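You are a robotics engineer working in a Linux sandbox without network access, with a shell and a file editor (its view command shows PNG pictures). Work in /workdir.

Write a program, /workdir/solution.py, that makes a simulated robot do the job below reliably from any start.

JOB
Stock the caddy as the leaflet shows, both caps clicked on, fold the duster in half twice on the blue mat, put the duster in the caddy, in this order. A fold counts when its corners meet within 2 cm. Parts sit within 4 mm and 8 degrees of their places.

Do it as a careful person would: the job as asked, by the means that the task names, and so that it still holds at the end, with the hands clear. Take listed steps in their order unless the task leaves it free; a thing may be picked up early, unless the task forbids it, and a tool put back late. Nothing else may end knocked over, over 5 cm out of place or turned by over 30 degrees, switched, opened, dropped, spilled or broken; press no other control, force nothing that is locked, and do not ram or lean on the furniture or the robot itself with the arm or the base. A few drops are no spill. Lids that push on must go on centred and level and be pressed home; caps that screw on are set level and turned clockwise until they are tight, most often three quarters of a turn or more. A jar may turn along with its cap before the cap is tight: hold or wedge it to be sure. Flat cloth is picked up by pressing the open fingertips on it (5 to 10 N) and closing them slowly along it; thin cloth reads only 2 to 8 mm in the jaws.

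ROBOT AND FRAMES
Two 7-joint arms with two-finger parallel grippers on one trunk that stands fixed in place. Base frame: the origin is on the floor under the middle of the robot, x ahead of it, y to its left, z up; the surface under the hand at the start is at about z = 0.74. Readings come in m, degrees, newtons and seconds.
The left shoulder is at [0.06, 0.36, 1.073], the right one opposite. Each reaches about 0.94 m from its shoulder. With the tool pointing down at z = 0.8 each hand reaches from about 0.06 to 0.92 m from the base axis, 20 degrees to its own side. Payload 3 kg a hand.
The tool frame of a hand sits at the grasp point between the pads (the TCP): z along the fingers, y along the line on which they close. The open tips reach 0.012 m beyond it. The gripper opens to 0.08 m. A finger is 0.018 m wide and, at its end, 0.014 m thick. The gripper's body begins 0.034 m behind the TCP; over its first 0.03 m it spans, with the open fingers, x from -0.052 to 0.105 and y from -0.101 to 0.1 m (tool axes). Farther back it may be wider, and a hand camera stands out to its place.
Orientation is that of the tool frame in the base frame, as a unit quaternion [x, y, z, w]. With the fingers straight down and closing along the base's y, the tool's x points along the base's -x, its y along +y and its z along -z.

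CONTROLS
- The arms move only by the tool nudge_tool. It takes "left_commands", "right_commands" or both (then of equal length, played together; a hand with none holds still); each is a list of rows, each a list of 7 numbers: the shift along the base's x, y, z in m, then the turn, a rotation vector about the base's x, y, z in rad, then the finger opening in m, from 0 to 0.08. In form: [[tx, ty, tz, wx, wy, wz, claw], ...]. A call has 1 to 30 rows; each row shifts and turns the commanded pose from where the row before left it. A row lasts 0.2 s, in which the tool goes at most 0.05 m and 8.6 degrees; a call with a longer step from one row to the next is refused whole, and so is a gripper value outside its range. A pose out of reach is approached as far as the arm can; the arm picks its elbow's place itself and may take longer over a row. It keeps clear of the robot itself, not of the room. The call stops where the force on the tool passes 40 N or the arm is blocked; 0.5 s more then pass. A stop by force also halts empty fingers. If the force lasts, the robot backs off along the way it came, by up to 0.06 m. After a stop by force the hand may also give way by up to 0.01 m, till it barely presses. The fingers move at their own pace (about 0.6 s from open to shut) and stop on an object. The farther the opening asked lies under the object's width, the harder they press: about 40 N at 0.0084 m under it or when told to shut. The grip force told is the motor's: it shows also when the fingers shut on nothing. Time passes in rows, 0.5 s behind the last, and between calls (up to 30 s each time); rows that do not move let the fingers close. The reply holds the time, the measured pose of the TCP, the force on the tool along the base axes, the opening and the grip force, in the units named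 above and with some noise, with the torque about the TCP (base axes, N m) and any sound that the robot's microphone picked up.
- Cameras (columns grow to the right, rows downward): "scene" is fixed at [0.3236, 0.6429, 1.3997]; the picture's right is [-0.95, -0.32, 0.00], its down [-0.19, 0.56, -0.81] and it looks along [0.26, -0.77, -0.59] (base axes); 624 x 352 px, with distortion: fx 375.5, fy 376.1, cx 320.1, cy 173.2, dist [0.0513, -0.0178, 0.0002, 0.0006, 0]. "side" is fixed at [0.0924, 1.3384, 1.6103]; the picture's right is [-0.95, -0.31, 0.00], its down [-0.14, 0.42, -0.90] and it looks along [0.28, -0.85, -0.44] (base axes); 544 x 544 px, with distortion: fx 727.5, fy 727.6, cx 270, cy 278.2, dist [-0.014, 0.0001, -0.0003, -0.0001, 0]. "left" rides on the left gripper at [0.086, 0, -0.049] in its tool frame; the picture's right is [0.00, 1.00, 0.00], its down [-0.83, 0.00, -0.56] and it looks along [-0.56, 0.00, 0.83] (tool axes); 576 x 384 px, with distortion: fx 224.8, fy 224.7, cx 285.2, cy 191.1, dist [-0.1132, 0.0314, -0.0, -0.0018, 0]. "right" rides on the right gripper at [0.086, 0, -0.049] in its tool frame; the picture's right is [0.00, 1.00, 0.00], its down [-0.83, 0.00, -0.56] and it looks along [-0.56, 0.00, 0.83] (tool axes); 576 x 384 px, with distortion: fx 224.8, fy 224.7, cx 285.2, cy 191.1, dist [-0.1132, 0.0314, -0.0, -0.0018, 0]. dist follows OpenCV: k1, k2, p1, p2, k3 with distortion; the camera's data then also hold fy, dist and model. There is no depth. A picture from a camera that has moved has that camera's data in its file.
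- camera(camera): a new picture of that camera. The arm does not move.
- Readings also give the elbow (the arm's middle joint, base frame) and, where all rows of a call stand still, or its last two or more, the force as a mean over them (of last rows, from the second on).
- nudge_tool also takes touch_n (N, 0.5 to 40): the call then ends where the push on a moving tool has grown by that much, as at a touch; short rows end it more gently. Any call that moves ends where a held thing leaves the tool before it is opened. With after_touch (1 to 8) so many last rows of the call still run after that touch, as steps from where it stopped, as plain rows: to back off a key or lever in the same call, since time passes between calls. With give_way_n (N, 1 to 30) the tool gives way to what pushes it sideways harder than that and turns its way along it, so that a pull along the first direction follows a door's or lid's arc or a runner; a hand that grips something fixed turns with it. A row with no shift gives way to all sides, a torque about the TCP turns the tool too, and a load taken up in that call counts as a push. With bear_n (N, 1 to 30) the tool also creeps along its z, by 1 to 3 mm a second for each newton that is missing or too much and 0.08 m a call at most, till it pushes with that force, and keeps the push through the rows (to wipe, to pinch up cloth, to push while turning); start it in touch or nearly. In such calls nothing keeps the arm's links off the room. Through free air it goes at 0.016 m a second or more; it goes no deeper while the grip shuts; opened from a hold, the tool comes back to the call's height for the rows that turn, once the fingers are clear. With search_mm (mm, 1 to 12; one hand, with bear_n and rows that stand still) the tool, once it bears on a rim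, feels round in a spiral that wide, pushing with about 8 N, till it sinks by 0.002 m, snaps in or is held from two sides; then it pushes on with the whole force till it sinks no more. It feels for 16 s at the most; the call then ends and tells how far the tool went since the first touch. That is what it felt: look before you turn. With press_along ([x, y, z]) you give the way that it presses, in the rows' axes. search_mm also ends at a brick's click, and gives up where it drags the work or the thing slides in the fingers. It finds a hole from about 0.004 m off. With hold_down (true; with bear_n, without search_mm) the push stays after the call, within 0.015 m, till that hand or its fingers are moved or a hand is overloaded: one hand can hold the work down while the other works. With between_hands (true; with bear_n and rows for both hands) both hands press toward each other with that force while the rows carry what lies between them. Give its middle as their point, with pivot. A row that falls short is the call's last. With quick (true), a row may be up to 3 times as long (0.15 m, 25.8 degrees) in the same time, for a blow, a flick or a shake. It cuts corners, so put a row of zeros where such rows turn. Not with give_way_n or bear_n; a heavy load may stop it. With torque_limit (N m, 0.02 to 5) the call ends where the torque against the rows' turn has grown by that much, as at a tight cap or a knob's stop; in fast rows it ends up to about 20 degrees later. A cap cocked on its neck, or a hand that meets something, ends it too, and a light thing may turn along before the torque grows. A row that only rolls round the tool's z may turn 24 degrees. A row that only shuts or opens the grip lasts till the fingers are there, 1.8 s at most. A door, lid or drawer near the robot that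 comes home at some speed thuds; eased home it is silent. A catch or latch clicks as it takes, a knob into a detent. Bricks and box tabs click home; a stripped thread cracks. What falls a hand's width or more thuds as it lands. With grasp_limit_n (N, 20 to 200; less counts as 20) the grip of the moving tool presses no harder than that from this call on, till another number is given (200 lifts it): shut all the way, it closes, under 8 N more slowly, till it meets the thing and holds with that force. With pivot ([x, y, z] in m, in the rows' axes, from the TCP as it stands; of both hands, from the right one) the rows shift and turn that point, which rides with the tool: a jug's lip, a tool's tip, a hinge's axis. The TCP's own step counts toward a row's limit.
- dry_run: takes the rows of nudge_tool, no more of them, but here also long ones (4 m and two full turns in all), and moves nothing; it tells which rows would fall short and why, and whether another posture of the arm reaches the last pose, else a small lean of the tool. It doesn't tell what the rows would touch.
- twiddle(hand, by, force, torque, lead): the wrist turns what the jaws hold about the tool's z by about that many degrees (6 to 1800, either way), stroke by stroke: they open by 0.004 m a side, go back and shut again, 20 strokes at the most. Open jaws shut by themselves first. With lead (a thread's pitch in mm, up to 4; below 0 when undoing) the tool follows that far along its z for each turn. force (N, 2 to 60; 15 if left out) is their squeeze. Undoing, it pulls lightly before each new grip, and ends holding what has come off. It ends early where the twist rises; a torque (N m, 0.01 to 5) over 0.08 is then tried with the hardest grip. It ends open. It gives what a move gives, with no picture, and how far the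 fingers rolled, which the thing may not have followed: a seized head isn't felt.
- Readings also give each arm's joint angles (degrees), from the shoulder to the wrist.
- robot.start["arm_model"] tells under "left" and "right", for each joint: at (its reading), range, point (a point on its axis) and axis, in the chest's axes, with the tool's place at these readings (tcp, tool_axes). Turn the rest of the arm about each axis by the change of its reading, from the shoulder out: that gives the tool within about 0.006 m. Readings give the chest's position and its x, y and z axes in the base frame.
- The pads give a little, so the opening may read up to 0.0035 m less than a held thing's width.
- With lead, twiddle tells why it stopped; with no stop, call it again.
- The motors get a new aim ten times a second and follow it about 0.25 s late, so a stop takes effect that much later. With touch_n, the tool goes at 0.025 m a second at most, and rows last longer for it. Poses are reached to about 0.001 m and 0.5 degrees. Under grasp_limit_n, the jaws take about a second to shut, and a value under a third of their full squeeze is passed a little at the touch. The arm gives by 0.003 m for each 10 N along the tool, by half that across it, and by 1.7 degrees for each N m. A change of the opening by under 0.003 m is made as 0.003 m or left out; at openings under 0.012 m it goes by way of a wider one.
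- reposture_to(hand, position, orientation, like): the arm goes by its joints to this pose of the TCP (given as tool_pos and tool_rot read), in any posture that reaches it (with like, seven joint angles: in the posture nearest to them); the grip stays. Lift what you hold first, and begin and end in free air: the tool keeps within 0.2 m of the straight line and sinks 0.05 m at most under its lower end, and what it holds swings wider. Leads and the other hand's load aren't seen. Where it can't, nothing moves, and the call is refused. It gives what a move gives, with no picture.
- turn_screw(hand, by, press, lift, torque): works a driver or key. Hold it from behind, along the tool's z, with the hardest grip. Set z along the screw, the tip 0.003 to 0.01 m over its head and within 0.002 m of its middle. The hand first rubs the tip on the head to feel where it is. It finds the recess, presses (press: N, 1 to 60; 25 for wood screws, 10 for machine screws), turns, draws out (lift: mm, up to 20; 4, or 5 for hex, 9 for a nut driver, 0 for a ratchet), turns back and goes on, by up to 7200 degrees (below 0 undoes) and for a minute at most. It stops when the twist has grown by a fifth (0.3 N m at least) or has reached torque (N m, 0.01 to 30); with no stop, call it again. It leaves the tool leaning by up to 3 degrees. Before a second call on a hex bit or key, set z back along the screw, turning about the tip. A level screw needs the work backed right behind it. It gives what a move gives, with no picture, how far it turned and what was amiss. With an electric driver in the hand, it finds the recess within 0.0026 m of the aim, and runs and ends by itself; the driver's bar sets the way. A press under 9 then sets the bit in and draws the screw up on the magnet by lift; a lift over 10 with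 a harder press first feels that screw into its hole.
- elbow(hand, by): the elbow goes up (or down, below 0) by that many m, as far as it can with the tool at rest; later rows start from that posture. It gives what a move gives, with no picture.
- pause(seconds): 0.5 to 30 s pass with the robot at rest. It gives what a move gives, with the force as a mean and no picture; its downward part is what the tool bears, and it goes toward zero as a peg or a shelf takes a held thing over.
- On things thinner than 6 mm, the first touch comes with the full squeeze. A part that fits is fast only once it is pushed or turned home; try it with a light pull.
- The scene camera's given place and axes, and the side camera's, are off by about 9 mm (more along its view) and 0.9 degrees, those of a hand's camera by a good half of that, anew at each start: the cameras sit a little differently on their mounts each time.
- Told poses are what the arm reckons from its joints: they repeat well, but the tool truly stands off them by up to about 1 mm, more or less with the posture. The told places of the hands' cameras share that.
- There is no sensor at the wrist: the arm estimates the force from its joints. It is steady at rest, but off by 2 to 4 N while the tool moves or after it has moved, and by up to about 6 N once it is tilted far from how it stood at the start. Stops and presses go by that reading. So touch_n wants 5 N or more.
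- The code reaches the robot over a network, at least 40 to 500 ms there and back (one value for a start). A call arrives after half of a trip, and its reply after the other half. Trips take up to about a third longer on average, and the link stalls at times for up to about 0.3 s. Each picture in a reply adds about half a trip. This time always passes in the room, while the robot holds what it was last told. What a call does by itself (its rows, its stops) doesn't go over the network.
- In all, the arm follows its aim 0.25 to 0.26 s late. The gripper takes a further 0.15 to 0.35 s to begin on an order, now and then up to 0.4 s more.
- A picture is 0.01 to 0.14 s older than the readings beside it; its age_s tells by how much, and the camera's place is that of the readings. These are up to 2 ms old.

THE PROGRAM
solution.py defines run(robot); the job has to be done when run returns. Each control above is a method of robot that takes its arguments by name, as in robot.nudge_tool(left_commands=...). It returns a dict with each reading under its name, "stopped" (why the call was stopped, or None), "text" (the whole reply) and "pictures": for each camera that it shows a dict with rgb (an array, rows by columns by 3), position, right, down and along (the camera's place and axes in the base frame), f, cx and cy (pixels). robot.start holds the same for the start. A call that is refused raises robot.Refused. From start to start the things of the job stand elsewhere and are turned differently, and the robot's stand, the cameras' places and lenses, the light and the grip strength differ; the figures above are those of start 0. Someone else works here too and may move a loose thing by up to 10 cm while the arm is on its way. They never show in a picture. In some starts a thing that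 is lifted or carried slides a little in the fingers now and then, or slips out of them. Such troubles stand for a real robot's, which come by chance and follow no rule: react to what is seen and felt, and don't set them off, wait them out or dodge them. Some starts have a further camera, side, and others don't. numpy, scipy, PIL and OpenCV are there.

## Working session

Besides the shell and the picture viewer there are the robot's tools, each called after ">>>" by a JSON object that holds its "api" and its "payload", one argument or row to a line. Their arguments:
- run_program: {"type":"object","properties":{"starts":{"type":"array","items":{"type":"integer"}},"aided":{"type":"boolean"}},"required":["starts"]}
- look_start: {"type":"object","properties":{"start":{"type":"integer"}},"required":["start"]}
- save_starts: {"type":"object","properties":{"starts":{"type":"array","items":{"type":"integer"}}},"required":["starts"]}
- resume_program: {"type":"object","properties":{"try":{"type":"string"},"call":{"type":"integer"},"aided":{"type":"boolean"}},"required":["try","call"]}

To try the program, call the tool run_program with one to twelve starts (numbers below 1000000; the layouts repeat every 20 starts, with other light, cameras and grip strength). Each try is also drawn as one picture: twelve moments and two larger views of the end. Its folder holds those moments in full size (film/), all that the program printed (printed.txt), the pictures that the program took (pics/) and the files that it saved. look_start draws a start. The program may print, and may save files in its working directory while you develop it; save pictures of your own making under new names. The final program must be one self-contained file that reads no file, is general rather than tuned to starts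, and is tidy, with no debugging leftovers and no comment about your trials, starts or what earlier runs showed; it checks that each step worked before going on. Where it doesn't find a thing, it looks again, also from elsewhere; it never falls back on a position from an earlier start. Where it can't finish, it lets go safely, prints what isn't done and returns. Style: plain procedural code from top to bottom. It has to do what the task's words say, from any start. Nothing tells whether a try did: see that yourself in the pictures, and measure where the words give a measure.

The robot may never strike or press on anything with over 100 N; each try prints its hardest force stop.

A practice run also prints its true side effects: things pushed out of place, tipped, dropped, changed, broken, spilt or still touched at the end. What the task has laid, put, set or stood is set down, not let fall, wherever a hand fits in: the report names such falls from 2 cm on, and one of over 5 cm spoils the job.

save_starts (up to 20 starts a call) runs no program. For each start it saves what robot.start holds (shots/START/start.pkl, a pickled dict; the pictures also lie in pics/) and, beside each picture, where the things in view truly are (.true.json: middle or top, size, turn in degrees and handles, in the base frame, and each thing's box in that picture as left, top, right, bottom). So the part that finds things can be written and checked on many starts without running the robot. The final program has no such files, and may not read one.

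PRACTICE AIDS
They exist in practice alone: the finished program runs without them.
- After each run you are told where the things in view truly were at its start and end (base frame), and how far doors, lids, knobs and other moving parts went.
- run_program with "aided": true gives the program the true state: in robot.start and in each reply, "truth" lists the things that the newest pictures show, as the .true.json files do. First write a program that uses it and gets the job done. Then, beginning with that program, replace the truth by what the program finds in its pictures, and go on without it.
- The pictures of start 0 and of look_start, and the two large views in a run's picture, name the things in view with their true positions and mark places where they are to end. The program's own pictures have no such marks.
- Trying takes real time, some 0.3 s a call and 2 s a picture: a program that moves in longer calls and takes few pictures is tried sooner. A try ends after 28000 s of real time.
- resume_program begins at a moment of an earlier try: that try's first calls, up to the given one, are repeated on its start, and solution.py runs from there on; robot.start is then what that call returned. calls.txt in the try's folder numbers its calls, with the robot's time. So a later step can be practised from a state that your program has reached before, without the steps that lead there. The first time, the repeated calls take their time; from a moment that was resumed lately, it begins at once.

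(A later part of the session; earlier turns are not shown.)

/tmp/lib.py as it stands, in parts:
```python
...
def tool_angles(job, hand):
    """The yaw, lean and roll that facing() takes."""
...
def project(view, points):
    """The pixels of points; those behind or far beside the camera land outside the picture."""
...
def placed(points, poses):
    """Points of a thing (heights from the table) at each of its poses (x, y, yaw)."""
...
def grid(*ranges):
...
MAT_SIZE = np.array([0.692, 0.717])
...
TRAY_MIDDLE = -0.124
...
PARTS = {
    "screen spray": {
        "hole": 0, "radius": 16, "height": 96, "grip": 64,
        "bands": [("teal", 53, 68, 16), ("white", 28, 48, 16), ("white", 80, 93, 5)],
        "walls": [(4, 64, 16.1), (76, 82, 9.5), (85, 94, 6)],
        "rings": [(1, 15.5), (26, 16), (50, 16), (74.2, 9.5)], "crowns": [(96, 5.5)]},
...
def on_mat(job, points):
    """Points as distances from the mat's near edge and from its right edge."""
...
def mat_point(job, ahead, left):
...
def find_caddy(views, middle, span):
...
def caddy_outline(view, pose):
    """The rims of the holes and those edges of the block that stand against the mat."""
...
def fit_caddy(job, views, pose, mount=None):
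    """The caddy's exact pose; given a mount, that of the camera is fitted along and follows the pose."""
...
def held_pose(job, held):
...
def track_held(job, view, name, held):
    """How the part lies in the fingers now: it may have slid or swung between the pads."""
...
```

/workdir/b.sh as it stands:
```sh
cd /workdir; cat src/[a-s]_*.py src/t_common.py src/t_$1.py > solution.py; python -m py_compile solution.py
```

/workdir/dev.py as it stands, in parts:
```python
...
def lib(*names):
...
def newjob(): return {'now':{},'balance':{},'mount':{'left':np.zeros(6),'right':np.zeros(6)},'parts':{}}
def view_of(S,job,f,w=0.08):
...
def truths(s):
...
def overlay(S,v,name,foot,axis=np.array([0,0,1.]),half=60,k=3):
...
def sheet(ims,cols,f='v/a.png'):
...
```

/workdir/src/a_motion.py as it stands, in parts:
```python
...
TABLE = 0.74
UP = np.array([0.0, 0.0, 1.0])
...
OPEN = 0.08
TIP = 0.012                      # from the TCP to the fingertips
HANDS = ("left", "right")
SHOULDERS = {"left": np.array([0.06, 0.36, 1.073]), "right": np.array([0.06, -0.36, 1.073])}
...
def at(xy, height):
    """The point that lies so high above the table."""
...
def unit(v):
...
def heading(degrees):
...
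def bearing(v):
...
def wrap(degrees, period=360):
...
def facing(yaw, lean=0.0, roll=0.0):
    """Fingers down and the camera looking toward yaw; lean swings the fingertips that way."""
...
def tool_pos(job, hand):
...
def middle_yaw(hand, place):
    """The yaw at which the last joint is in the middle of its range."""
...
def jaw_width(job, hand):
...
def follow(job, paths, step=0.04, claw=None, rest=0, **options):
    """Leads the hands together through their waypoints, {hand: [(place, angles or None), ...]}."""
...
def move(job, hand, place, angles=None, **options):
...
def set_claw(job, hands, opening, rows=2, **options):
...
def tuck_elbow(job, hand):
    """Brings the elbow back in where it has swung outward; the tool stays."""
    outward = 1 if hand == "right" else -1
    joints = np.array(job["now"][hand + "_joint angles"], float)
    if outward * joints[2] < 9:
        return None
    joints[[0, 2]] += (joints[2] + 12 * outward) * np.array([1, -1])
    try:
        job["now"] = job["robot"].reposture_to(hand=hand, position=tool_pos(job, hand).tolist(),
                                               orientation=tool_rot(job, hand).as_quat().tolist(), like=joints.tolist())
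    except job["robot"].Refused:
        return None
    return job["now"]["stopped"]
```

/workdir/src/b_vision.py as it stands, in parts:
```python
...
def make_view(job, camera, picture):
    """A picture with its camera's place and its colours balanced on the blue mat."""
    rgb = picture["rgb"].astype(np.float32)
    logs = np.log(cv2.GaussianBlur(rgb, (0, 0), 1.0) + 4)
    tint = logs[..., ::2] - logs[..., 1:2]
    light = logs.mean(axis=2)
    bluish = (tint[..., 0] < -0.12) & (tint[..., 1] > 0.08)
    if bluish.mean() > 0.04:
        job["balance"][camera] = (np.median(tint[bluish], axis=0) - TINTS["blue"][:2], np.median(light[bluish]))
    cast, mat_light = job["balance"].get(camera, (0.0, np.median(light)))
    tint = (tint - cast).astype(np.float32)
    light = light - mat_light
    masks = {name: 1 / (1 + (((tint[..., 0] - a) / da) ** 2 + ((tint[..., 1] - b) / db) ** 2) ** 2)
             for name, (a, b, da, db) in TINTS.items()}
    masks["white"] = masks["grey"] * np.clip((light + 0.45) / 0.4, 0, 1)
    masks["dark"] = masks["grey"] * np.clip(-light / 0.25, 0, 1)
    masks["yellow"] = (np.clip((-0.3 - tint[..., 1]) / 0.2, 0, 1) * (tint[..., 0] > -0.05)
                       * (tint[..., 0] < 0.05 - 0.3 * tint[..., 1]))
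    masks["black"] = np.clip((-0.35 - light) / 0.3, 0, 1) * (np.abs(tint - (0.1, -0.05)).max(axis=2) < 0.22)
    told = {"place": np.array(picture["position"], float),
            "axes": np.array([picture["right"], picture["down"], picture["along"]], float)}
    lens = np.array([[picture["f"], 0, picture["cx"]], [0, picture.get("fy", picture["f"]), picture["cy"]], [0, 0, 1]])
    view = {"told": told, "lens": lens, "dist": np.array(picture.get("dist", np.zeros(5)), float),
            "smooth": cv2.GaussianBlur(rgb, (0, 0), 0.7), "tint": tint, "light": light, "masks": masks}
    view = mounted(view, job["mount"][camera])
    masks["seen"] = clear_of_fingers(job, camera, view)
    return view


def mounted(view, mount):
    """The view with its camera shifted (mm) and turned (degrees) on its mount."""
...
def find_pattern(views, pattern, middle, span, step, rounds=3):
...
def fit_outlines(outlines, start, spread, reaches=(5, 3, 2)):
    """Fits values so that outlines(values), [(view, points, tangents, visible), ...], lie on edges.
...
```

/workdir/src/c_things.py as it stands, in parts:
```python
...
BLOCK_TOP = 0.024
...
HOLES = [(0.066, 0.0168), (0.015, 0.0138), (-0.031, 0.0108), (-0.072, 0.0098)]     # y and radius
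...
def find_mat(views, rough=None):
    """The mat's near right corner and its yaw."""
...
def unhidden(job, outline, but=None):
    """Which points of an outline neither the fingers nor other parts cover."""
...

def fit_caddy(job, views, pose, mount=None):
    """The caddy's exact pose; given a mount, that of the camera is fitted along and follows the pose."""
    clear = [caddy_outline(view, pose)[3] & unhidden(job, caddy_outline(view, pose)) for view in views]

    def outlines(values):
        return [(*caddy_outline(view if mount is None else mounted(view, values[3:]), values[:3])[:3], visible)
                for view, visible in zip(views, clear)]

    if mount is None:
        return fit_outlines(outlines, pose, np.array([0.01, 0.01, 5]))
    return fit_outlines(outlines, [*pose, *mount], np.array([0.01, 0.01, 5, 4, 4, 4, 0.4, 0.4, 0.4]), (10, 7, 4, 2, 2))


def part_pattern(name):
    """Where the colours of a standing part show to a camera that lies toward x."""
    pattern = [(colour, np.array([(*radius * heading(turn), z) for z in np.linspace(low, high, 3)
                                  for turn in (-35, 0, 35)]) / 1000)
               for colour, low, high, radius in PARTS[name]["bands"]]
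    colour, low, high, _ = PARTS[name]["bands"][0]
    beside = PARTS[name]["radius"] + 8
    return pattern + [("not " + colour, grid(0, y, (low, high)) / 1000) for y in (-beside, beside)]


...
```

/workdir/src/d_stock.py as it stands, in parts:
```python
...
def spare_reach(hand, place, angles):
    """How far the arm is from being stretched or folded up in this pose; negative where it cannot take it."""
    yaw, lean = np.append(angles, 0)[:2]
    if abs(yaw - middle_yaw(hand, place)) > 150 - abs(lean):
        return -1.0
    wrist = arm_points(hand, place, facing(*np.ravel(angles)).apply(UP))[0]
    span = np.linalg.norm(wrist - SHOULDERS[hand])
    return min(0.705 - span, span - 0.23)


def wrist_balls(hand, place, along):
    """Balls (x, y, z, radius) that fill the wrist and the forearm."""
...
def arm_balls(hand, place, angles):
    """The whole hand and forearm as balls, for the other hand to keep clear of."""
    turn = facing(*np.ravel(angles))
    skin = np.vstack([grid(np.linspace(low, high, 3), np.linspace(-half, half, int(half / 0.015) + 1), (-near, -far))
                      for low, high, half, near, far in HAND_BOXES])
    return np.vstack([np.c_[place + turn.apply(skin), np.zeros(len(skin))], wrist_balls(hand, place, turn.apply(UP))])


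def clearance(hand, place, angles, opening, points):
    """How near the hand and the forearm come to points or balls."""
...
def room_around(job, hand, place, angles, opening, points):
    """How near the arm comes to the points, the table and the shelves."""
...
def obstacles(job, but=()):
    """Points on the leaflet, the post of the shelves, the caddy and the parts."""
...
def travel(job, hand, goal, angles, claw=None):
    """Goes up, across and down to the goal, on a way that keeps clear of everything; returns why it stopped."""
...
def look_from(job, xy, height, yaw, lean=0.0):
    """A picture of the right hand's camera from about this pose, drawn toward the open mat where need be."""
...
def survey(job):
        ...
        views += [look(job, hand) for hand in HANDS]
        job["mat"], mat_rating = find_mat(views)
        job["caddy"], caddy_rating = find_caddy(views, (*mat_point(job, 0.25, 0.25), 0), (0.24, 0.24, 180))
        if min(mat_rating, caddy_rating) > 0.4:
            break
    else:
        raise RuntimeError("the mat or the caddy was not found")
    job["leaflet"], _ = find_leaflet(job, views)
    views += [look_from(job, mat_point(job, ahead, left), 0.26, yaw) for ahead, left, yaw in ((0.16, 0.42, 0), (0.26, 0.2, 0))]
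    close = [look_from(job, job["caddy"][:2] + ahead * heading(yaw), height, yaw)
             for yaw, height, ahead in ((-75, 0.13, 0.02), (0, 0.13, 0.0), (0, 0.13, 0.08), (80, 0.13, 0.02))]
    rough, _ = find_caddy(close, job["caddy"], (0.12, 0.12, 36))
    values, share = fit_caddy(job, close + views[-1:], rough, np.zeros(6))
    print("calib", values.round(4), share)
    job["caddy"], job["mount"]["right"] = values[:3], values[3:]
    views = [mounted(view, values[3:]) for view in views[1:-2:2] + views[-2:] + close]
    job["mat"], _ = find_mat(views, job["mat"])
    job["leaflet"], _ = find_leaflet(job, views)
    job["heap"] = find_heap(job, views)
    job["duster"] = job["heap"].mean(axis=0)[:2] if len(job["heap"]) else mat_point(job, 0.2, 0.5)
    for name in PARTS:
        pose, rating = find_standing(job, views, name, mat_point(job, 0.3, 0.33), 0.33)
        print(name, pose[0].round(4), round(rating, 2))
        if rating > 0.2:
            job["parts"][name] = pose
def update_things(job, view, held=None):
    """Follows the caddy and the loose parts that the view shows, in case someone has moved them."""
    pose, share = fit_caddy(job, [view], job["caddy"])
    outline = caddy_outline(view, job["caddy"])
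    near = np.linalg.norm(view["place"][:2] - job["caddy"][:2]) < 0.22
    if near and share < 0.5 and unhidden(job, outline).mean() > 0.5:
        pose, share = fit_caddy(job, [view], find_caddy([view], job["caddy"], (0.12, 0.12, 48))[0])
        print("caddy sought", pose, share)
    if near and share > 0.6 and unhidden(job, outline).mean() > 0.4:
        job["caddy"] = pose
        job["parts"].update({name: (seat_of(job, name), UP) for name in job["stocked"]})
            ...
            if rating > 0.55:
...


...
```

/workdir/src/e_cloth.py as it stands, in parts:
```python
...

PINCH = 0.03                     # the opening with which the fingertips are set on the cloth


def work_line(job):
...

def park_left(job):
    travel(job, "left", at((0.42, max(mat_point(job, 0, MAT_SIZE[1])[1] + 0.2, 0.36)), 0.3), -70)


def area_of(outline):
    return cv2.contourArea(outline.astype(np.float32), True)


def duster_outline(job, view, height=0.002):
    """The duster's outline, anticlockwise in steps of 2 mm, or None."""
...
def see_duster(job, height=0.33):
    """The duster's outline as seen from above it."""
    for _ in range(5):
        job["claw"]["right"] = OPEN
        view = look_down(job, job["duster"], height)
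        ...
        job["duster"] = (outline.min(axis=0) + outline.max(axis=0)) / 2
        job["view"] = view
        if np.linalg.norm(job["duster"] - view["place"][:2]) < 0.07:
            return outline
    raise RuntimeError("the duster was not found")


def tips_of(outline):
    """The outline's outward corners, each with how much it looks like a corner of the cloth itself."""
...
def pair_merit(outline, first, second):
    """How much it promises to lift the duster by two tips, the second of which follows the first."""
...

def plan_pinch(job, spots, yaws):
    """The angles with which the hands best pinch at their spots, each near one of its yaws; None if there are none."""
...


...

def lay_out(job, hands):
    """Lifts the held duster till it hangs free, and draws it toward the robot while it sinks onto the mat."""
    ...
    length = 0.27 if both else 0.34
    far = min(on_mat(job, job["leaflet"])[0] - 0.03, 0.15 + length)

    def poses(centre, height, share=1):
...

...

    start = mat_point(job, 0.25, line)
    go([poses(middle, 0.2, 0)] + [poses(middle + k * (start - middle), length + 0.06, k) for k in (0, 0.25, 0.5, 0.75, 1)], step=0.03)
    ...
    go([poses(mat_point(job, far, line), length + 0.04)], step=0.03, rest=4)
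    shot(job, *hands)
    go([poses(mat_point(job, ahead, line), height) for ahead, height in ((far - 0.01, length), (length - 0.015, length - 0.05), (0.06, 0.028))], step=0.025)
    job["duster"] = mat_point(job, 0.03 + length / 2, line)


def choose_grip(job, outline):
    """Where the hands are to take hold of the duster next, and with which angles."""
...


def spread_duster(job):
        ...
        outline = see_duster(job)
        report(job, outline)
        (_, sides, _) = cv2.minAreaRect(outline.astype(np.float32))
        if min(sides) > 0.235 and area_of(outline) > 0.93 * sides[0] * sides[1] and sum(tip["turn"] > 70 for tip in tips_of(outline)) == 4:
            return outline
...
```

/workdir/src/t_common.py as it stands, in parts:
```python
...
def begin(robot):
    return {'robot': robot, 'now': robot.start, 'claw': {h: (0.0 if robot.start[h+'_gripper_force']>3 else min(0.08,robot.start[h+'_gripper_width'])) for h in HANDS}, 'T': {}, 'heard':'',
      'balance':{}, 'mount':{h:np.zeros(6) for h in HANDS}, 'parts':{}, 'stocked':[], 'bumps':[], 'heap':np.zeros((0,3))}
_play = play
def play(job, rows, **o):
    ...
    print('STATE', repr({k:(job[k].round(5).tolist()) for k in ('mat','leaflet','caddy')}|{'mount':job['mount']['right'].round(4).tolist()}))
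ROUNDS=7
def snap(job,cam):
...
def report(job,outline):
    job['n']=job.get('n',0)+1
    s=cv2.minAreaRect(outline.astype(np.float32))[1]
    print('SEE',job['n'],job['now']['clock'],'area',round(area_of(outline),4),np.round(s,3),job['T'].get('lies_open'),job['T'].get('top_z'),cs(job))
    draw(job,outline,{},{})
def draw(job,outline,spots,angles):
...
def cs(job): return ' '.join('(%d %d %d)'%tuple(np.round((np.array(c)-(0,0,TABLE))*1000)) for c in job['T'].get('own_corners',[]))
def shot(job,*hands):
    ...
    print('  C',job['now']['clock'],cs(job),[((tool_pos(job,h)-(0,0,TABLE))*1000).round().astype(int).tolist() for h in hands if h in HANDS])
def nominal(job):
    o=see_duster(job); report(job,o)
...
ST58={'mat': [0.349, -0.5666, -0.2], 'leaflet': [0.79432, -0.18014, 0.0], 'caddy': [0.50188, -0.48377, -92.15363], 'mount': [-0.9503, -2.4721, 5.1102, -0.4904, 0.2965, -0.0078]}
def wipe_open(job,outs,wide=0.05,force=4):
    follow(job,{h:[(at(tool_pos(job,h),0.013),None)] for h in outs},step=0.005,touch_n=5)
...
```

```bash
cd /workdir && cp -r src src_bak1 && python - <<'EOF'
s=open('src/e_cloth.py').read()
def cut(s,a,b,new):
    i=s.index(a); k=s.index(b,i) if b else len(s)
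    return s[:i]+new+s[k:]
s=cut(s,'def park_left','def area_of','''def park(job, hand):
    """Takes a hand out of the other's way."""
    if hand == "left":
        place = at((0.45, max(mat_point(job, 0, MAT_SIZE[1])[1] + 0.22, 0.38)), 0.3)
    else:
        place = at((0.45, job["mat"][1] + 0.14), 0.3)
    if np.linalg.norm(tool_pos(job, hand) - place) > 0.05:
        travel(job, hand, place, -70 if hand == "left" else 45)


''')
s=cut(s,'def plan_pinch','def lay_out','''def plan_hands(job, spots, yaws, opening, turns=(0, 180)):
    """The cost and the angles with which the hands best work at their spots, near their yaws; None if they cannot."""
    points, options = obstacles(job), {}
    for hand, spot in spots.items():
        place, options[hand] = at(spot, TIP), []
        for turn, lean in grid(turns, (0, 10, 20, -10, -20, -30)):
            off_middle = wrap(yaws[hand] + turn - middle_yaw(hand, place))
            angles = np.array([middle_yaw(hand, place) + off_middle, lean, 0])
            if (min(spare_reach(hand, place + rise * UP, angles) for rise in (0, 0.08)) > 0.005
                    and room_around(job, hand, place, angles, opening, points) > 0.008):
                askew = abs(turn if len(spots) == 2 else wrap(turn, 180))
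                options[hand].append((askew / 90 + abs(lean) / 60 + abs(off_middle) / 2000, angles))
        options[hand].sort(key=lambda option: option[0])
    if len(spots) == 1:
        return next(((cost, {hand: angles}) for cost, angles in options[hand]), None)
    plans = []
    for left_cost, left in options["left"][:20]:
        balls = arm_balls("left", at(spots["left"], TIP), left)
        for right_cost, right in options["right"][:20]:
            gap = clearance("right", at(spots["right"], TIP), right, opening, balls)
            if gap > 0.01:
                plans.append((left_cost + right_cost + 25 * max(0.03 - gap, 0), {"left": left, "right": right}))
    return min(plans, key=lambda plan: plan[0], default=None)


def plan_one_hand(job, spot, yaw, opening, turns=(0, 180)):
    """The hand that best works alone at the spot and its angles, or None."""
    plans = [(plan[0] + 0.2 * (hand == "left"), hand, plan[1][hand]) for hand in HANDS
             if (plan := plan_hands(job, {hand: spot}, {hand: yaw}, opening, turns))]
    return min(plans, key=lambda plan: plan[0])[1:] if plans else None


def hover_over(job, spots, angles, opening):
    """Brings the hands just above their spots, and the other one out of the way; returns whether they got there."""
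    for hand in HANDS:
        if hand not in spots:
            park(job, hand)
    for hand in sorted(spots, reverse=True):
        first = beside(spots["left"], spots["right"]) if hand == "left" and len(spots) == 2 else spots[hand]
        if travel(job, hand, at(first, 0.1), angles[hand], opening):
            return False
    follow(job, {hand: [(at(spot, height), angles[hand]) for height in (0.1, 0.04)] for hand, spot in spots.items()}, step=0.025)
    return all(np.linalg.norm(tool_pos(job, hand)[:2] - spot) < 0.006 for hand, spot in spots.items())


def beside(left, right):
    """Where the left hand waits while the right one comes or goes."""
    away = left + 0.12 * unit(unit(left - right) + (0, 1)) - SHOULDERS["left"][:2]
    return SHOULDERS["left"][:2] + unit(away) * np.clip(np.linalg.norm(away), 0.36, 0.76)


def press_on(job, hands, force, **options):
    """Sets the fingertips on the cloth with this force."""
    follow(job, {hand: [(at(tool_pos(job, hand), TIP + 0.001), None)] for hand in hands}, step=0.005, touch_n=6)
    play(job, {hand: [[0] * 6 + [job["claw"][hand]]] * 5 for hand in hands}, bear_n=force, **options)


def lift_to(job, hands, height, **options):
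    follow(job, {hand: [(at(tool_pos(job, hand), height), None)] for hand in hands}, **options)


def pinch(job, spots, angles):
    """Pinches up the cloth at the spots; returns whether every hand has got hold of it."""
    if not hover_over(job, spots, angles, PINCH):
        return False
    for deeper in (0, 0.006, 0.012):
        empty = [hand for hand in spots if not holds_cloth(job, hand)]
        if not empty:
            break
        if deeper:
            follow(job, {hand: [(at(spots[hand] + deeper * unit(job["duster"] - spots[hand]), 0.04), None)] for hand in empty},
                   claw=PINCH, rest=2)
        press_on(job, empty, 8)
        set_claw(job, empty, 0, rows=3, bear_n=8, grasp_limit_n=20)
        lift_to(job, empty, 0.03, step=0.01, rest=2)
        print("  pinched", job["now"]["clock"], [jaw_width(job, hand) for hand in spots])
    return all(holds_cloth(job, hand) for hand in spots)


def holds_cloth(job, hand):
    return job["claw"][hand] == 0 and jaw_width(job, hand) > 0.0008


def let_go(job, hands, opening=PINCH):
    set_claw(job, hands, opening)
    lift_to(job, hands, max(0.08, *(tool_pos(job, hand)[2] - TABLE for hand in hands)), step=0.02)


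def withdraw(job, hands):
    if len(hands) == 2:
        move(job, "left", at(beside(*(tool_pos(job, hand)[:2] for hand in HANDS)), max(0.12, tool_pos(job, "left")[2] - TABLE)))
    park(job, "left")


''')
s=s.replace('''    far = min(on_mat(job, job["leaflet"])[0] - 0.03, 0.15 + length)
''','''    foot = on_mat(job, job["leaflet"])[0]
    front = np.clip(foot - 0.35, 0.025, max(0.05, 0.3 - job["mat"][0]))
    far = min(foot - 0.03, front + 0.11 + length)
''')
s=s.replace('''    start = mat_point(job, 0.25, line)''','''    start = mat_point(job, front + 0.2, line)''')
s=s.replace('''((far - 0.01, length), (length - 0.015, length - 0.05), (0.06, 0.028))], step=0.025)
    job["duster"] = mat_point(job, 0.03 + length / 2, line)''','''
        ((far - 0.01, length), (front + length - 0.05, length - 0.05), (front + 0.025, 0.028))], step=0.025)
    job["duster"] = mat_point(job, front + length / 2, line)''').replace("height in \n","height in\n")
s=s.replace("    shot(job, *hands)\n","")
s=cut(s,'def choose_grip',None,'''def spot_inside(outline, place, depth=0.023):
    """The point nearest to the place that lies so deep inside the outline, or as deep as it can."""
    spots = place + grid(*[np.arange(-0.06, 0.061, 0.002)] * 2)
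    depths = np.array([cv2.pointPolygonTest(outline.astype(np.float32), tuple(spot), True) for spot in spots])
    return spots[np.argmin(np.linalg.norm(spots - place, axis=1) + 4 * np.maximum(depth - depths, 0))]


def choose_grip(job, outline):
    """Where the hands are to take hold of the duster next, and with which angles."""
    tips = tips_of(outline)
    for tip in tips:
        tip["spot"] = spot_inside(outline, tip["place"])
        tip["trust"] = 0.4 ** sum(np.linalg.norm(tip["spot"] - spot) < 0.02 for spot in job["misses"])
    pairs = sorted(((pair_merit(outline, first, second) * first["trust"] * second["trust"], i, k)
                    for i, first in enumerate(tips) for k, second in enumerate(tips)), reverse=True)
    plans = []
    for merit, i, k in pairs[:6]:
        for left, right in ((tips[i]["spot"], tips[k]["spot"]), (tips[k]["spot"], tips[i]["spot"])):
            way, spots = bearing(left - right), {"left": left, "right": right}
            if merit > max([0.06] + [plan[0] for plan in plans]) and abs(wrap(way - 90)) < 110:
                plan = plan_hands(job, spots, {"left": way + 180, "right": way}, PINCH, ANY_TURN)
                if plan:
                    plans.append((merit / (1 + 0.2 * plan[0] + 0.002 * abs(wrap(way - 90))), spots, plan[1]))
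    print(" pairs", [round(float(m), 2) for m, i, k in pairs[:3]], [round(float(plan[0]), 2) for plan in plans])
    if plans:
        return max(plans, key=lambda plan: plan[0])[1:]
    middle = outline.mean(axis=0)
    for tip in sorted(tips, key=lambda tip: -tip["trust"] * (tip["corner"] + 8 * np.linalg.norm(tip["place"] - middle))):
        plan = plan_one_hand(job, tip["spot"], bearing(tip["inward"]), PINCH, ANY_TURN)
        if plan:
            return {plan[0]: tip["spot"]}, {plan[0]: plan[1]}
    raise RuntimeError("the duster is out of reach")


def corners_of(outline):
    """Where the four sides of the outline meet: near right, far right, far left, near left."""
    box = cv2.boxPoints(cv2.minAreaRect(outline.astype(np.float32))).astype(float)
    box = box[::int(np.sign(area_of(box)))]
    box = np.roll(box, -np.argmax([unit(side)[0] for side in np.roll(box, -1, axis=0) - box]), axis=0)
    lines = []
    for start, end in zip(box, np.roll(box, -1, axis=0)):
        way = bearing(end - start)
        share = (outline - start) @ heading(way) / np.linalg.norm(end - start)
        inward = (outline - start) @ heading(way + 90)
        side = outline[(np.abs(share - 0.5) < 0.36) & (inward < inward.max() / 2)]
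        side = side if len(side) > 5 else np.array([start, end])
        dx, dy, x, y = cv2.fitLine(1000 * side.astype(np.float32), cv2.DIST_HUBER, 0, 0.01, 0.01).ravel()
        lines.append((-dy, dx, (dx * y - dy * x) / 1000))
    lines = np.array(lines, float)
    return np.array([np.linalg.lstsq(lines[[i - 1, i], :2], lines[[i - 1, i], 2], rcond=None)[0] for i in range(4)])


def sides_of(corners):
    """The lengths of the right, far, left and near side."""
    return np.linalg.norm(np.roll(corners, -1, axis=0) - corners, axis=1)


def missing_at(outline, corners):
    """How far each corner lies outside the outline."""
    return np.array([-cv2.pointPolygonTest(outline.astype(np.float32), tuple(corner), True) for corner in corners])


def rolled(angles, way, roll):
    """The angles rolled so that the finger that lies toward way is the higher one."""
    return np.array([*angles[:2], roll * np.sign(heading(angles[0] + 90) @ way)])


def sweep(job, ends, ways, angles):
    """One finger holds the cloth while the other strokes it out to its edge, which turns back what lies folded over."""
    starts = {hand: ends[hand] - OPEN * ways[hand] for hand in ends}
    follow(job, {hand: [(at(starts[hand], 0.06), rolled(angles[hand], ways[hand], 1.5))] for hand in ends}, claw=0.012, rest=2)
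    lift_to(job, ends, 0.03)
    press_on(job, ends, 4)
    play(job, {hand: [[*0.0034 * ways[hand], 0, 0, 0, 0, opening] for opening in np.linspace(0.0188, OPEN, 10)]
               + [[0] * 6 + [OPEN]] for hand in ends}, bear_n=4)
    lift_to(job, ends, 0.07, step=0.02)


def smooth(job, end, way):
    """Strokes the cloth out to this point of its edge with one hand."""
    spot = end - 0.06 * way
    plan = plan_one_hand(job, spot, bearing(way) + 90, OPEN)
    if plan:
        hand, angles = plan
        park(job, HANDS[hand == "left"])
        if not travel(job, hand, at(spot, 0.08), angles, 0.012):
            sweep(job, {hand: end}, {hand: way}, {hand: angles})


def smooth_corners(job, corners, which):
    for i in which:
        smooth(job, corners[i], unit(unit(corners[i] - corners[i - 1]) + unit(corners[i] - corners[i - 3])))


def lies_spread(job, outline, ears):
    """Whether the duster lies open and square to the mat, with no more than so much missing at its corners."""
    corners = corners_of(outline)
    sides = sides_of(corners)
    askew = wrap(bearing((np.roll(corners, -1, axis=0) - corners).T) - job["mat"][2], 90)
    print("  spread?", (1000 * sides).round(), askew.round(), (1000 * missing_at(outline, corners)).round())
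    return (sides.min() > 0.225 and sides[1::2].min() > 0.25 and np.abs(askew).max() < 15 and np.ptp(askew) < 7
            and area_of(outline) > 0.9 * area_of(corners) and np.all(missing_at(outline, corners) < ears))


def spread_duster(job):
    """Lifts and lays out the duster until it lies flat; returns its outline."""
    for _ in range(ROUNDS):
        outline = see_duster(job)
        if lies_spread(job, outline, 0.034):
            corners = corners_of(outline)
            sides, ears = sides_of(corners), np.flatnonzero(missing_at(outline, corners) > 0.007)
            hems = [(near, far) for near, far, side in ((0, 1, 0), (3, 2, 2)) if sides[side] < sides[1::2].mean() - 0.009]
            for near, far in hems:
                smooth(job, corners[near] + 0.012 * unit(corners[3 - near] - corners[near]), unit(corners[near] - corners[far]))
            smooth_corners(job, corners, ears)
            if hems or len(ears):
                outline = see_duster(job)
            if lies_spread(job, outline, (0.009, 0.021, 0.021, 0.009)):
                return outline
        spots, angles = choose_grip(job, outline)
        draw(job, outline, spots, angles)
        if pinch(job, spots, angles):
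            lay_out(job, list(spots))
            job["misses"] = []
        else:
            job["misses"] += [spot for hand, spot in spots.items() if not holds_cloth(job, hand)]
        let_go(job, spots)
        withdraw(job, spots)
    raise RuntimeError("the duster does not lie flat")
''')
s=s.replace('''PINCH = 0.03                     # the opening with which the fingertips are set on the cloth
''','''PINCH = 0.03                     # the opening with which the fingertips are set on the cloth
ANY_TURN = (0, 25, -25, 45, -45, 70, -70, 90, -90, 135, -135, 180)
''')
s=s.replace('''    for _ in range(5):
        job["claw"]["right"] = OPEN''','''    park(job, "left")
    for _ in range(5):
        job["claw"]["right"] = OPEN''').replace('''< 0.07:
            return outline''','''< 0.07:
            report(job, outline)
            return outline''')
open('src/e_cloth.py','w').write(s)

s=open('src/d_stock.py').read()
s=s.replace("return min(0.705 - span, span - 0.23)","return min(0.705 - span, span - 0.24)")
s=s.replace('''    return np.vstack([np.c_[place + turn.apply(skin), np.zeros(len(skin))], wrist_balls(hand, place, turn.apply(UP))])''',
'''    return np.vstack([np.c_[place + turn.apply(skin), np.zeros(len(skin))],
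                      wrist_balls(hand, place, turn.apply(UP)) + (0, 0, 0, 0.022)])''')
open('src/d_stock.py','w').write(s)
s=open('src/a_motion.py').read()
s=s.replace('''    """Brings the elbow back in where it has swung outward; the tool stays."""''','''    """Brings the elbow back where it has swung to a side; the tool stays."""''').replace("if outward * joints[2] < 9:","if -28 < outward * joints[2] < 9:")
open('src/a_motion.py','w').write(s)

s=open('src/t_common.py').read()
s=cut(s,'def nominal','ST65=','')
s=cut(s,'def wipe_open',None,'')
s=s.replace("ROUNDS=7","ROUNDS=12")
s=cut(s,"    s=cv2.minAreaRect","    draw(job,outline,{},{})",'''    Q=corners_of(outline); C=np.array(job['T'].get('own_corners',np.zeros((4,3))))[:,:2]
    gaps=[int(1000*np.linalg.norm(C[i]-C[k])) for i in range(4) for k in range(i) if np.linalg.norm(C[i]-C[k])<.1]
    print('SEE',job['n'],job['now']['clock'],job['T'].get('lies_open'),job['T'].get('top_z'),cs(job),'Q',str((Q*1000).round().astype(int).tolist()).replace(',',''),(sides_of(Q)*1000).round(),gaps)
''')
open('src/t_common.py','w').write(s)
EOF
cat > src/f_fold.py <<'EOF'


# ---------------------------------------------------------------- folding the duster and putting it away

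def carry_over(job, goals):
    """Leads the held edge in an arch to the goals; returns whether the hands still hold it."""
    starts = {hand: tool_pos(job, hand)[:2] for hand in goals}
    arch = ((0.25, 0.08), (0.55, 0.108), (0.82, 0.075), (1, 0.033))
    follow(job, {hand: [(at(starts[hand] + k * (goals[hand] - starts[hand]), height), None) for k, height in arch]
                 for hand in goals}, step=0.02)
    return all(holds_cloth(job, hand) for hand in goals)


def fold_once(job, outline):
    """Lays the far corners of the flat duster on the near ones; returns the corners after that, or None."""
    corners = corners_of(outline)
    sides, missing = sides_of(corners), missing_at(outline, corners)
    width, leftward = sides[1::2].mean(), unit(corners[3] - corners[0])
    spots, ends, ways, hems = {}, {}, {}, {}
    for hand, near, far, inward in (("left", 3, 2, -leftward), ("right", 0, 1, leftward)):
        ways[hand] = unit(corners[near] - corners[far])
        spots[hand] = corners[far] + 0.025 * ways[hand] + (0.02 + 0.6 * max(missing[far] - 0.007, 0)) * inward
        ends[hand] = corners[near] + 0.012 * inward
        hems[hand] = max(width - np.linalg.norm(corners[near] - corners[far]) - 0.005, 0)
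    way = bearing(leftward)
    plan = plan_hands(job, spots, {"left": way + 180, "right": way}, PINCH, ANY_TURN)
    done = plan is not None and pinch(job, spots, plan[1])
    if done:
        goals = {}
        for hand, near, far in (("left", 3, 2), ("right", 0, 1)):
            held = tool_pos(job, hand)[:2] - corners[far]
            goals[hand] = (corners[near] + (held @ leftward + 0.004) * leftward
                           - (held @ ways[hand] + 0.029 + hems[hand]) * ways[hand])
        done = carry_over(job, goals)
    let_go(job, HANDS)
    if done:
        sweep(job, ends, ways, {"left": (way - 180, 0), "right": (way, 0)})
    withdraw(job, HANDS)
    job["duster"] = 0.375 * (corners[0] + corners[3]) + 0.125 * (corners[1] + corners[2])
    if not done or not has_size(see_duster(job), width / 2, width, 0.025):
        return None
    smooth_corners(job, corners_of(job["outline"]), (3, 0))
    return corners_of(job["outline"]) if has_size(see_duster(job), width / 2, width, 0.012) else None


def has_size(outline, depth, width, leeway):
    """Whether the outline is a rectangle of this size."""
    corners = corners_of(outline)
    return np.abs(sides_of(corners) - (depth, width, depth, width)).max() < leeway and missing_at(outline, corners).max() < leeway + 0.005


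def scoop(job, hand, edge, inward, angles, depth=0.045):
    """One finger holds the cloth down while the other pushes all layers of its edge up against it."""
    def pose(opening):
        roll = min(np.degrees(0.0028 / (opening + 0.014)), 5)
        return at(edge + (depth - opening / 2) * inward, -opening / 2 * np.radians(roll)), rolled(angles, inward, roll)

    openings = np.linspace(depth + 0.008, 0.004, 11)
    poses = [pose(opening) for opening in openings]
    if not hover_over(job, {hand: poses[0][0][:2]}, {hand: poses[0][1]}, openings[0]):
        return False
    press_on(job, [hand], 8)
    rows = [[*(after[0] - before[0]), *(facing(*after[1]) * facing(*before[1]).inv()).as_rotvec(), opening]
            for before, after, opening in zip(poses, poses[1:], openings[1:])]
    play(job, {hand: [[0] * 6 + [openings[0]]] * 3 + rows + [[0] * 7]}, bear_n=8, grasp_limit_n=200)
    lift_to(job, [hand], 0.06, step=0.02, rest=3)
    print("  scooped", jaw_width(job, hand)); shot(job, hand)
    return holds_cloth(job, hand)


def fold_again(job, corners):
    """Lays the right end of the once folded duster on its left end; returns whether it is folded in four."""
    right, left = corners[:2].mean(axis=0), corners[2:].mean(axis=0)
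    way, half = unit(left - right), sides_of(corners).sum() / 6
    plan = plan_hands(job, {"right": right + 0.03 * way}, {"right": bearing(way) - 90}, OPEN)
    done = (plan is not None and scoop(job, "right", right, way, plan[1]["right"])
            and carry_over(job, {"right": left - 0.054 * way}))
    shot(job, "right")
    let_go(job, ["right"])
    job["duster"] = left - half / 2 * way
    if not done or not has_size(see_duster(job), half, half, 0.03):
        return False
    corners = corners_of(job["outline"])
    for share in (0.5, 0.09, 0.9):
        smooth(job, corners[3] + share * (corners[2] - corners[3]), way)
    return has_size(see_duster(job), half, half, 0.03)


def plan_entry(job):
    """The way along which the duster is best drawn into the tray, where the hand ends and its angles there."""
    points, tray = obstacles(job), placed([(TRAY_MIDDLE - 0.004, 0, 0)], job["caddy"])[0, :2]
    plans = []
    for turn, lean, roll in grid((0, 90, 180, 270), (0, -12, -24, -35), (0, 8, -8, 15, -15)):
        off = wrap(job["caddy"][2] + turn - job["mat"][2] + 90)
        if abs(off) < 60:
            way, angles = heading(job["caddy"][2] + turn), np.array([job["mat"][2] + 90 + off, lean, roll])
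            end = tray + 0.054 * way - facing(*angles).apply(TIP * UP)[:2]
            room = min(room_around(job, "right", at(end - back * way, height), angles, 0.05, points)
                       for back, height in ((0, 0.028), (0.04, 0.05), (0.08, 0.06), (0.13, 0.06), (0, 0.12)))
            overhang = max(0.08 - on_mat(job, tray - 0.24 * way)[0], 0)
            plans.append((min(room, 0.012) - 0.2 * overhang - 1e-4 * (abs(lean) + abs(roll)), way, end, angles))
    print("  entry", max(plans, key=lambda plan: plan[0]))
    return max(plans, key=lambda plan: plan[0])[1:]


def draw_into_tray(job, outline):
    """Takes the folded duster by its last fold, where all layers are joined, and draws it over the rim into the tray."""
    corners = corners_of(outline)
    yaw = bearing(corners[1] - corners[0]) + 90
    spot = corners[:2].mean(axis=0) + 0.011 * heading(yaw)
    way, end, angles = plan_entry(job)
    plan = plan_hands(job, {"right": spot}, {"right": yaw}, 0.05, (0, 15, -15))
    if plan is None or not hover_over(job, {"right": spot}, plan[1], 0.05):
        return
    press_on(job, ["right"], 8)
    play(job, {"right": [[0] * 6 + [opening] for opening in np.linspace(0.05, 0, 10)]}, bear_n=8, grasp_limit_n=200)
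    lift_to(job, ["right"], 0.05, step=0.01, rest=2)
    print("  took", jaw_width(job, "right"))
    if holds_cloth(job, "right"):
        lead = np.clip((end - spot) @ way - 0.05, 0.09, 0.26)
        path = [(at(end - back * way, height), angles) for back, height in ((lead, 0.06), (0.09, 0.06), (0, 0.035), (0, 0.024))]
        follow(job, {"right": path}, step=0.01)
        job["duster"] = tool_pos(job, "right")[:2] - 0.06 * way
    let_go(job, ["right"], 0.05)
EOF
sed -i 's/        job\["view"\] = view/        job["view"], job["outline"] = view, outline/' src/e_cloth.py
sed -i "s/'bumps':\[\],/'bumps':[], 'misses':[],/" src/t_common.py
cat >> src/t_common.py <<'EOF'
def cloth(job,tries=1):
    for _ in range(tries):
        corners=fold_once(job,spread_duster(job)); print('FOLD1',corners is not None)
        if corners is not None and fold_again(job,corners):
            print('FOLD2'); draw_into_tray(job,job['outline'])
            v=look_from(job,job['duster']+(-0.02,0.06),0.2,-30); job['view']=v; report(job,duster_outline(job,v,0.008)); print('END'); return
EOF
cat src/t_all.py; ls runs/020_start42/pics | head -20; grep -v '^ *$' runs/020_start42/printed.txt | head -5 | cut -c1-200
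```

```text
def run(robot):
    job = begin(robot)
    try:
        survey(job)
        for name in PARTS:
            stock_part(job, name)
        dump(job); print('STOCKED', job['now']['clock'])
        park_left(job)
        spread_duster(job)
    except RuntimeError as e: print('FAILED', e)
    print(' '*2500)
000_left.json
000_left.png
000_right.json
000_right.png
000_scene.json
000_scene.png
000_side.json
000_side.png
003_left.json
003_left.png
004_right.json
004_right.png
008_right.json
008_right.png
010_right.json
010_right.png
013_right.json
013_right.png
015_right.json
015_right.png
calib [  0.7314  -0.4252 -31.8604   5.4245   6.3154  -4.0996  -1.157    1.2693
  -0.9512] 0.22446043165467625
screen spray [ 0.6359 -0.1254  0.74  ] 0.35
spray cap [ 0.555  -0.1341  0.74  ] 0.35
swab tube [ 0.8513 -0.4505  0.74  ] 0.35
```

```bash
cd /workdir && ls runs/020_start42/pics/*.png | sed -n 9,16p | xargs -n1 basename | tr '\n' ' '; cat > t7.py <<'EOF'
from dev import *
import time
S=lib(); job=newjob()
fs=sorted(glob.glob('runs/020_start42/pics/*right.png'))
V=[view_of(S,job,f) for f in fs[:8]]; close=V[4:8]
T=truths(2)['caddy_t']; print(T['top'],T['yaw'])
r0,_=S.find_caddy(V[:2],(.75,-.27,0),(.24,.24,180)); print(r0,_)
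rough,q=S.find_caddy(close,r0,(0.12,0.12,36)); print(rough,q)
print(S.find_caddy(V,r0,(0.12,0.12,36)))
for d in (0,-8,8):
    t=time.time(); print(d,S.fit_caddy(job,close+V[3:4],rough+(0,0,d),np.zeros(6)),time.time()-t)
ims=[]
for v in close:
    im=np.clip(v['rgb'][:,:,::-1]*1.3,0,255).astype(np.uint8).copy()
    for p in S.project(v,S.caddy_outline(v,rough)[1]): cv2.circle(im,tuple(p.round().astype(int)),1,(0,255,255),-1)
    ims.append(cv2.resize(im,None,fx=.7,fy=.7))
sheet(ims,4)
EOF
python t7.py
```

```text
013_right.png 015_right.png 018_right.png 020_right.png 024_right.png 026_right.png 033_right.png 042_right.png [0.631, -0.347, 0.744] -130.0
[  0.7095  -0.4337 -41.7333] 0.6763414
[  0.7279  -0.4409 -41.3333] 0.6034962
(array([  0.7128,  -0.4335, -42.8762]), np.float32(0.58513284))
0 (array([  0.725 ,  -0.4422, -40.7969,   5.2328,  -4.0317,  -1.7355,   0.3919,   0.3258,   0.108 ]), np.float64(0.4289940828402367)) 2.5176496505737305
-8 (array([  0.725 ,  -0.4402, -40.4847,   5.7143,  -2.6009,  -0.7371,   0.3927,   0.2861,   0.4998]), np.float64(0.34674922600619196)) 4.1313347816467285
8 (array([  0.7216,  -0.4377, -30.8061,   3.9104,  -2.636 ,  -0.3463,   0.2556,   0.0298,   0.4835]), np.float64(0.3088235294117647)) 2.1529035568237305
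```

View /workdir/v/a.png

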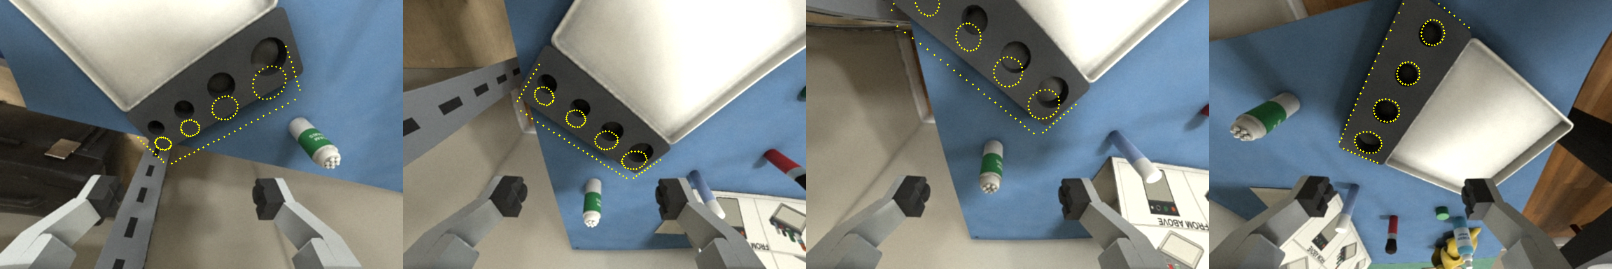

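```bash
cd /workdir && python - <<'EOF'
s=open('src/b_vision.py').read()
s=s.replace('''    told = {"place"''','''    masks["edge"] = cv2.GaussianBlur(np.minimum(ndimage.gaussian_gradient_magnitude(light, 1.0) / 0.03, 1), (0, 0), 1.5)
    told = {"place"''')
open('src/b_vision.py','w').write(s)
s=open('src/c_things.py').read()
i=s.index('def fit_caddy'); k=s.index('def part_pattern')
s=s[:i]+'''def match_holes(view, rough):
    """The caddy's pose near a rough one at which the rims of its holes lie on the view's edges."""
    rims = caddy_outline(view, np.zeros(3))[1][:24 * len(HOLES)] - TABLE * UP
    plain = grid((-0.024, 0.024), np.linspace(-0.08, 0.08, 12), BLOCK_TOP)
    return find_pattern([view], [("edge", rims), ("not edge", plain), ("dark", plain)], rough, (0.03, 0.03, 9), (0.002, 0.002, 1.5), 2)[0]


def fit_caddy(job, view, pose):
    """The caddy's exact pose and the share of its outline that fits."""
    clear = caddy_outline(view, pose)[3] & unhidden(job, caddy_outline(view, pose))
    return fit_outlines(lambda values: [(*caddy_outline(view, values)[:3], clear)], pose, np.array([0.01, 0.01, 5]))


def calibrate(job, views, rough):
    """The caddy's pose and the camera's mount on which the views agree, and the share of the outline that fits."""
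    def disagreement(values):
        return np.concatenate([project(mounted(view, np.append(values[3:], np.zeros(4))), placed(holes, values[:3]))
                               - project(view, placed(holes, own)) for view, own in zip(views, poses)]).ravel()

    def outlines(values):
        return [(*caddy_outline(mounted(view, values[3:]), values[:3])[:3], visible) for view, visible in zip(views, clear)]

    holes = [(0, y, BLOCK_TOP) for y, _ in HOLES]
    poses = [match_holes(view, rough) for view in views]
    clear = [caddy_outline(view, own)[3] & unhidden(job, caddy_outline(view, own)) for view, own in zip(views, poses)]
    start = least_squares(disagreement, [*rough, 0, 0], x_scale=(0.001, 0.001, 1, 1, 1), loss="soft_l1").x
    return fit_outlines(outlines, np.append(start, np.zeros(4)), np.array([0.01, 0.01, 5, 4, 4, 5, 0.4, 0.4, 0.4]), (7, 5, 3, 2, 2))


'''+s[k:]
open('src/c_things.py','w').write(s)
s=open('src/d_stock.py').read()
i=s.index('    close = [look_from'); k=s.index('    job["mat"], _ = find_mat(views, job["mat"])')
s=s[:i]+'''    for _ in range(3):
        close = [look_from(job, job["caddy"][:2] + ahead * heading(yaw), height, yaw)
                 for yaw, height, ahead in ((0, 0.24, 0.0), (-75, 0.13, 0.02), (0, 0.13, 0.0), (0, 0.13, 0.07), (80, 0.13, 0.02))]
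        values, share = calibrate(job, close, find_caddy(close, job["caddy"], (0.12, 0.12, 36))[0])
        print("calib", values.round(3), round(share, 2))
        if share > 0.75:
            break
        job["caddy"], _ = find_caddy(close[-1:], job["caddy"], (0.12, 0.12, 36))
    else:
        raise RuntimeError("the holes of the caddy were not found")
    job["caddy"], job["mount"]["right"] = values[:3], values[3:]
    views = [mounted(view, values[3:]) for view in views[1:-2:2] + views[-2:] + close]
'''+s[k:]
s=s.replace('pose, share = fit_caddy(job, [view], job["caddy"])','pose, share = fit_caddy(job, view, job["caddy"])')
s=s.replace('fit_caddy(job, [view], find_caddy([view], job["caddy"], (0.12, 0.12, 48))[0])','fit_caddy(job, view, match_holes(view, find_caddy([view], job["caddy"], (0.12, 0.12, 48))[0]))')
s=s.replace("((0.16, 0.42, 0), (0.26, 0.2, 0))","((0.16, 0.42, 0), (0.3, 0.28, 0))")
open('src/d_stock.py','w').write(s)
EOF
cat > t7.py <<'EOF'
from dev import *
import time
S=lib()
for r,c in ((42,(.71,-.43,-41)),(27,(.666,-.485,0)),(30,(.617,-.436,-97)),(31,(.466,-.385,0))):
    job=newjob()
    fs=sorted(glob.glob(f'runs/020_start{r}/pics/*right.png'))
    V=[view_of(S,job,f) for f in fs[:8]]; close=V[3:8]
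    t=time.time(); print(r,*S.calibrate(job,close,S.find_caddy(close,c,(0.12,0.12,36))[0]),time.time()-t)
EOF
python t7.py; grep -v '^ *$' runs/020_start27/printed.txt | sed -n '/hover spray cap/,$p' | cut -c1-150 | head -12;  grep -A3 'hover.* -30' runs/020_start65/printed.txt | cut -c1-150 | head
```

```text
42 [  0.7252  -0.4281 -40.3744   7.207    7.79     6.0358   0.2575   0.1228   0.4549] 0.9924471299093656 1.3384113311767578
27 [ 0.6662 -0.4854 -0.0038 -2.1176  6.2087  0.9751  0.1065  0.0067 -0.4347] 0.9955882352941177 1.1088190078735352
30 [  0.6168  -0.4357 -97.1675   2.3448   0.7224   8.7295   0.2779  -0.5091  -0.4849] 0.9870848708487084 1.1721282005310059
31 [ 0.4657 -0.3857 -0.0762 -2.3558  5.9458 -3.1394  0.3132 -0.0947 -0.0951] 0.9912152269399708 1.2949903011322021
hover spray cap [78. 20.] [ 0.6022 -0.2623  0.74  ] 0.94
  grip [ 0.6015 -0.2618  0.7572] 0.0244
  held 0.6 0.6 [ 1.9 -0.  -1. ] [-7.1 -0.   3.2]
  over 69.0 [ 0.6661 -0.4857 -0.0184]
  touch 0.0105  [-0.6  0.3 10.5]
STOP 80.0 stopped in row 4 (right hand): it sank and bears again, or is held from two sides; the commanded pose is now the measured one
NOTE 80.0 {'the right tool went since the first touch': [0.0, -0.0015, -0.0088]}
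  searched 0.0009  [ 0.4 -2.   0.9]
  pressed 0.0001 
  held 0.85 0.85 [ 0.3  0.  -0.1] [-1.1 -0.   0.6]
  over 69.0 [ 0.6661 -0.4857 -0.0184]
  touch 0.0107  [ 0.4  0.  10.7]
hover dusting brush [ 62. -30.] [ 0.6626 -0.3254  0.74  ] 0.13
  search dusting brush [ 0.6637 -0.3352  0.74  ] 0.96
  search dusting brush [ 0.6628 -0.3345  0.74  ] 0.62
hover dusting brush [ 62. -30.] [ 0.6629 -0.325   0.74  ] 0.14
  search dusting brush [ 0.6633 -0.3348  0.74  ] 0.96
  search dusting brush [ 0.663  -0.3345  0.74  ] 0.61
hover dusting brush [ 62. -30.] [ 0.6707 -0.327   0.74  ] 0.13
  search dusting brush [ 0.6636 -0.3349  0.74  ] 0.96
  search dusting brush [ 0.663  -0.3343  0.74  ] 0.61
hover dusting brush [ 62. -15.] [ 0.6628 -0.3347  0.74  ] 0.59
```

```bash
cd /workdir && cat > t8.py <<'EOF'
from dev import *
S=lib(); job=newjob(); job['mount']['right']=np.array([-2.1176,6.2087,0.9751,0.1065,0.0067,-0.4347])
fs=sorted(glob.glob('runs/020_start27/pics/*right.png'))
view_of(S,job,fs[3])
for i in range(9,16):
    v=view_of(S,job,fs[i],0.0244); a=S.tool_angles(job,'right')
    if abs(a[0]-69)<2 and abs(a[1]-20)<2: break
print(fs[i],a)
R=S.facing(78,20).inv(); held=(R.apply(np.array([0.6022,-0.2623,0.74])-[0.6015,-0.2618,0.7572])*(1,0,1),S.unit(R.apply(S.UP)*(1,0,1)))
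ims=[overlay(S,v,'spray cap',*S.held_pose(job,held),half=50,k=4)]
new,_=S.track_held(job,v,'spray cap',held); ims.append(overlay(S,v,'spray cap',*S.held_pose(job,new),half=50,k=4))
S.PARTS['spray cap']['rings'].append((25.5,12.1))
new,_=S.track_held(job,v,'spray cap',held); ims.append(overlay(S,v,'spray cap',*S.held_pose(job,new),half=50,k=4))
sheet(ims,3)
EOF
python t8.py
```

```text
runs/020_start27/pics/049_right.png [69.4604 19.8269 -0.01  ]
  held 0.62 0.62 [ 2.   0.  -1.5] [-7.5  0.   3.4]
  held 0.48 0.97 [-2.   0.2 -0.4] [ 2.6 -0.  -0.9]
```

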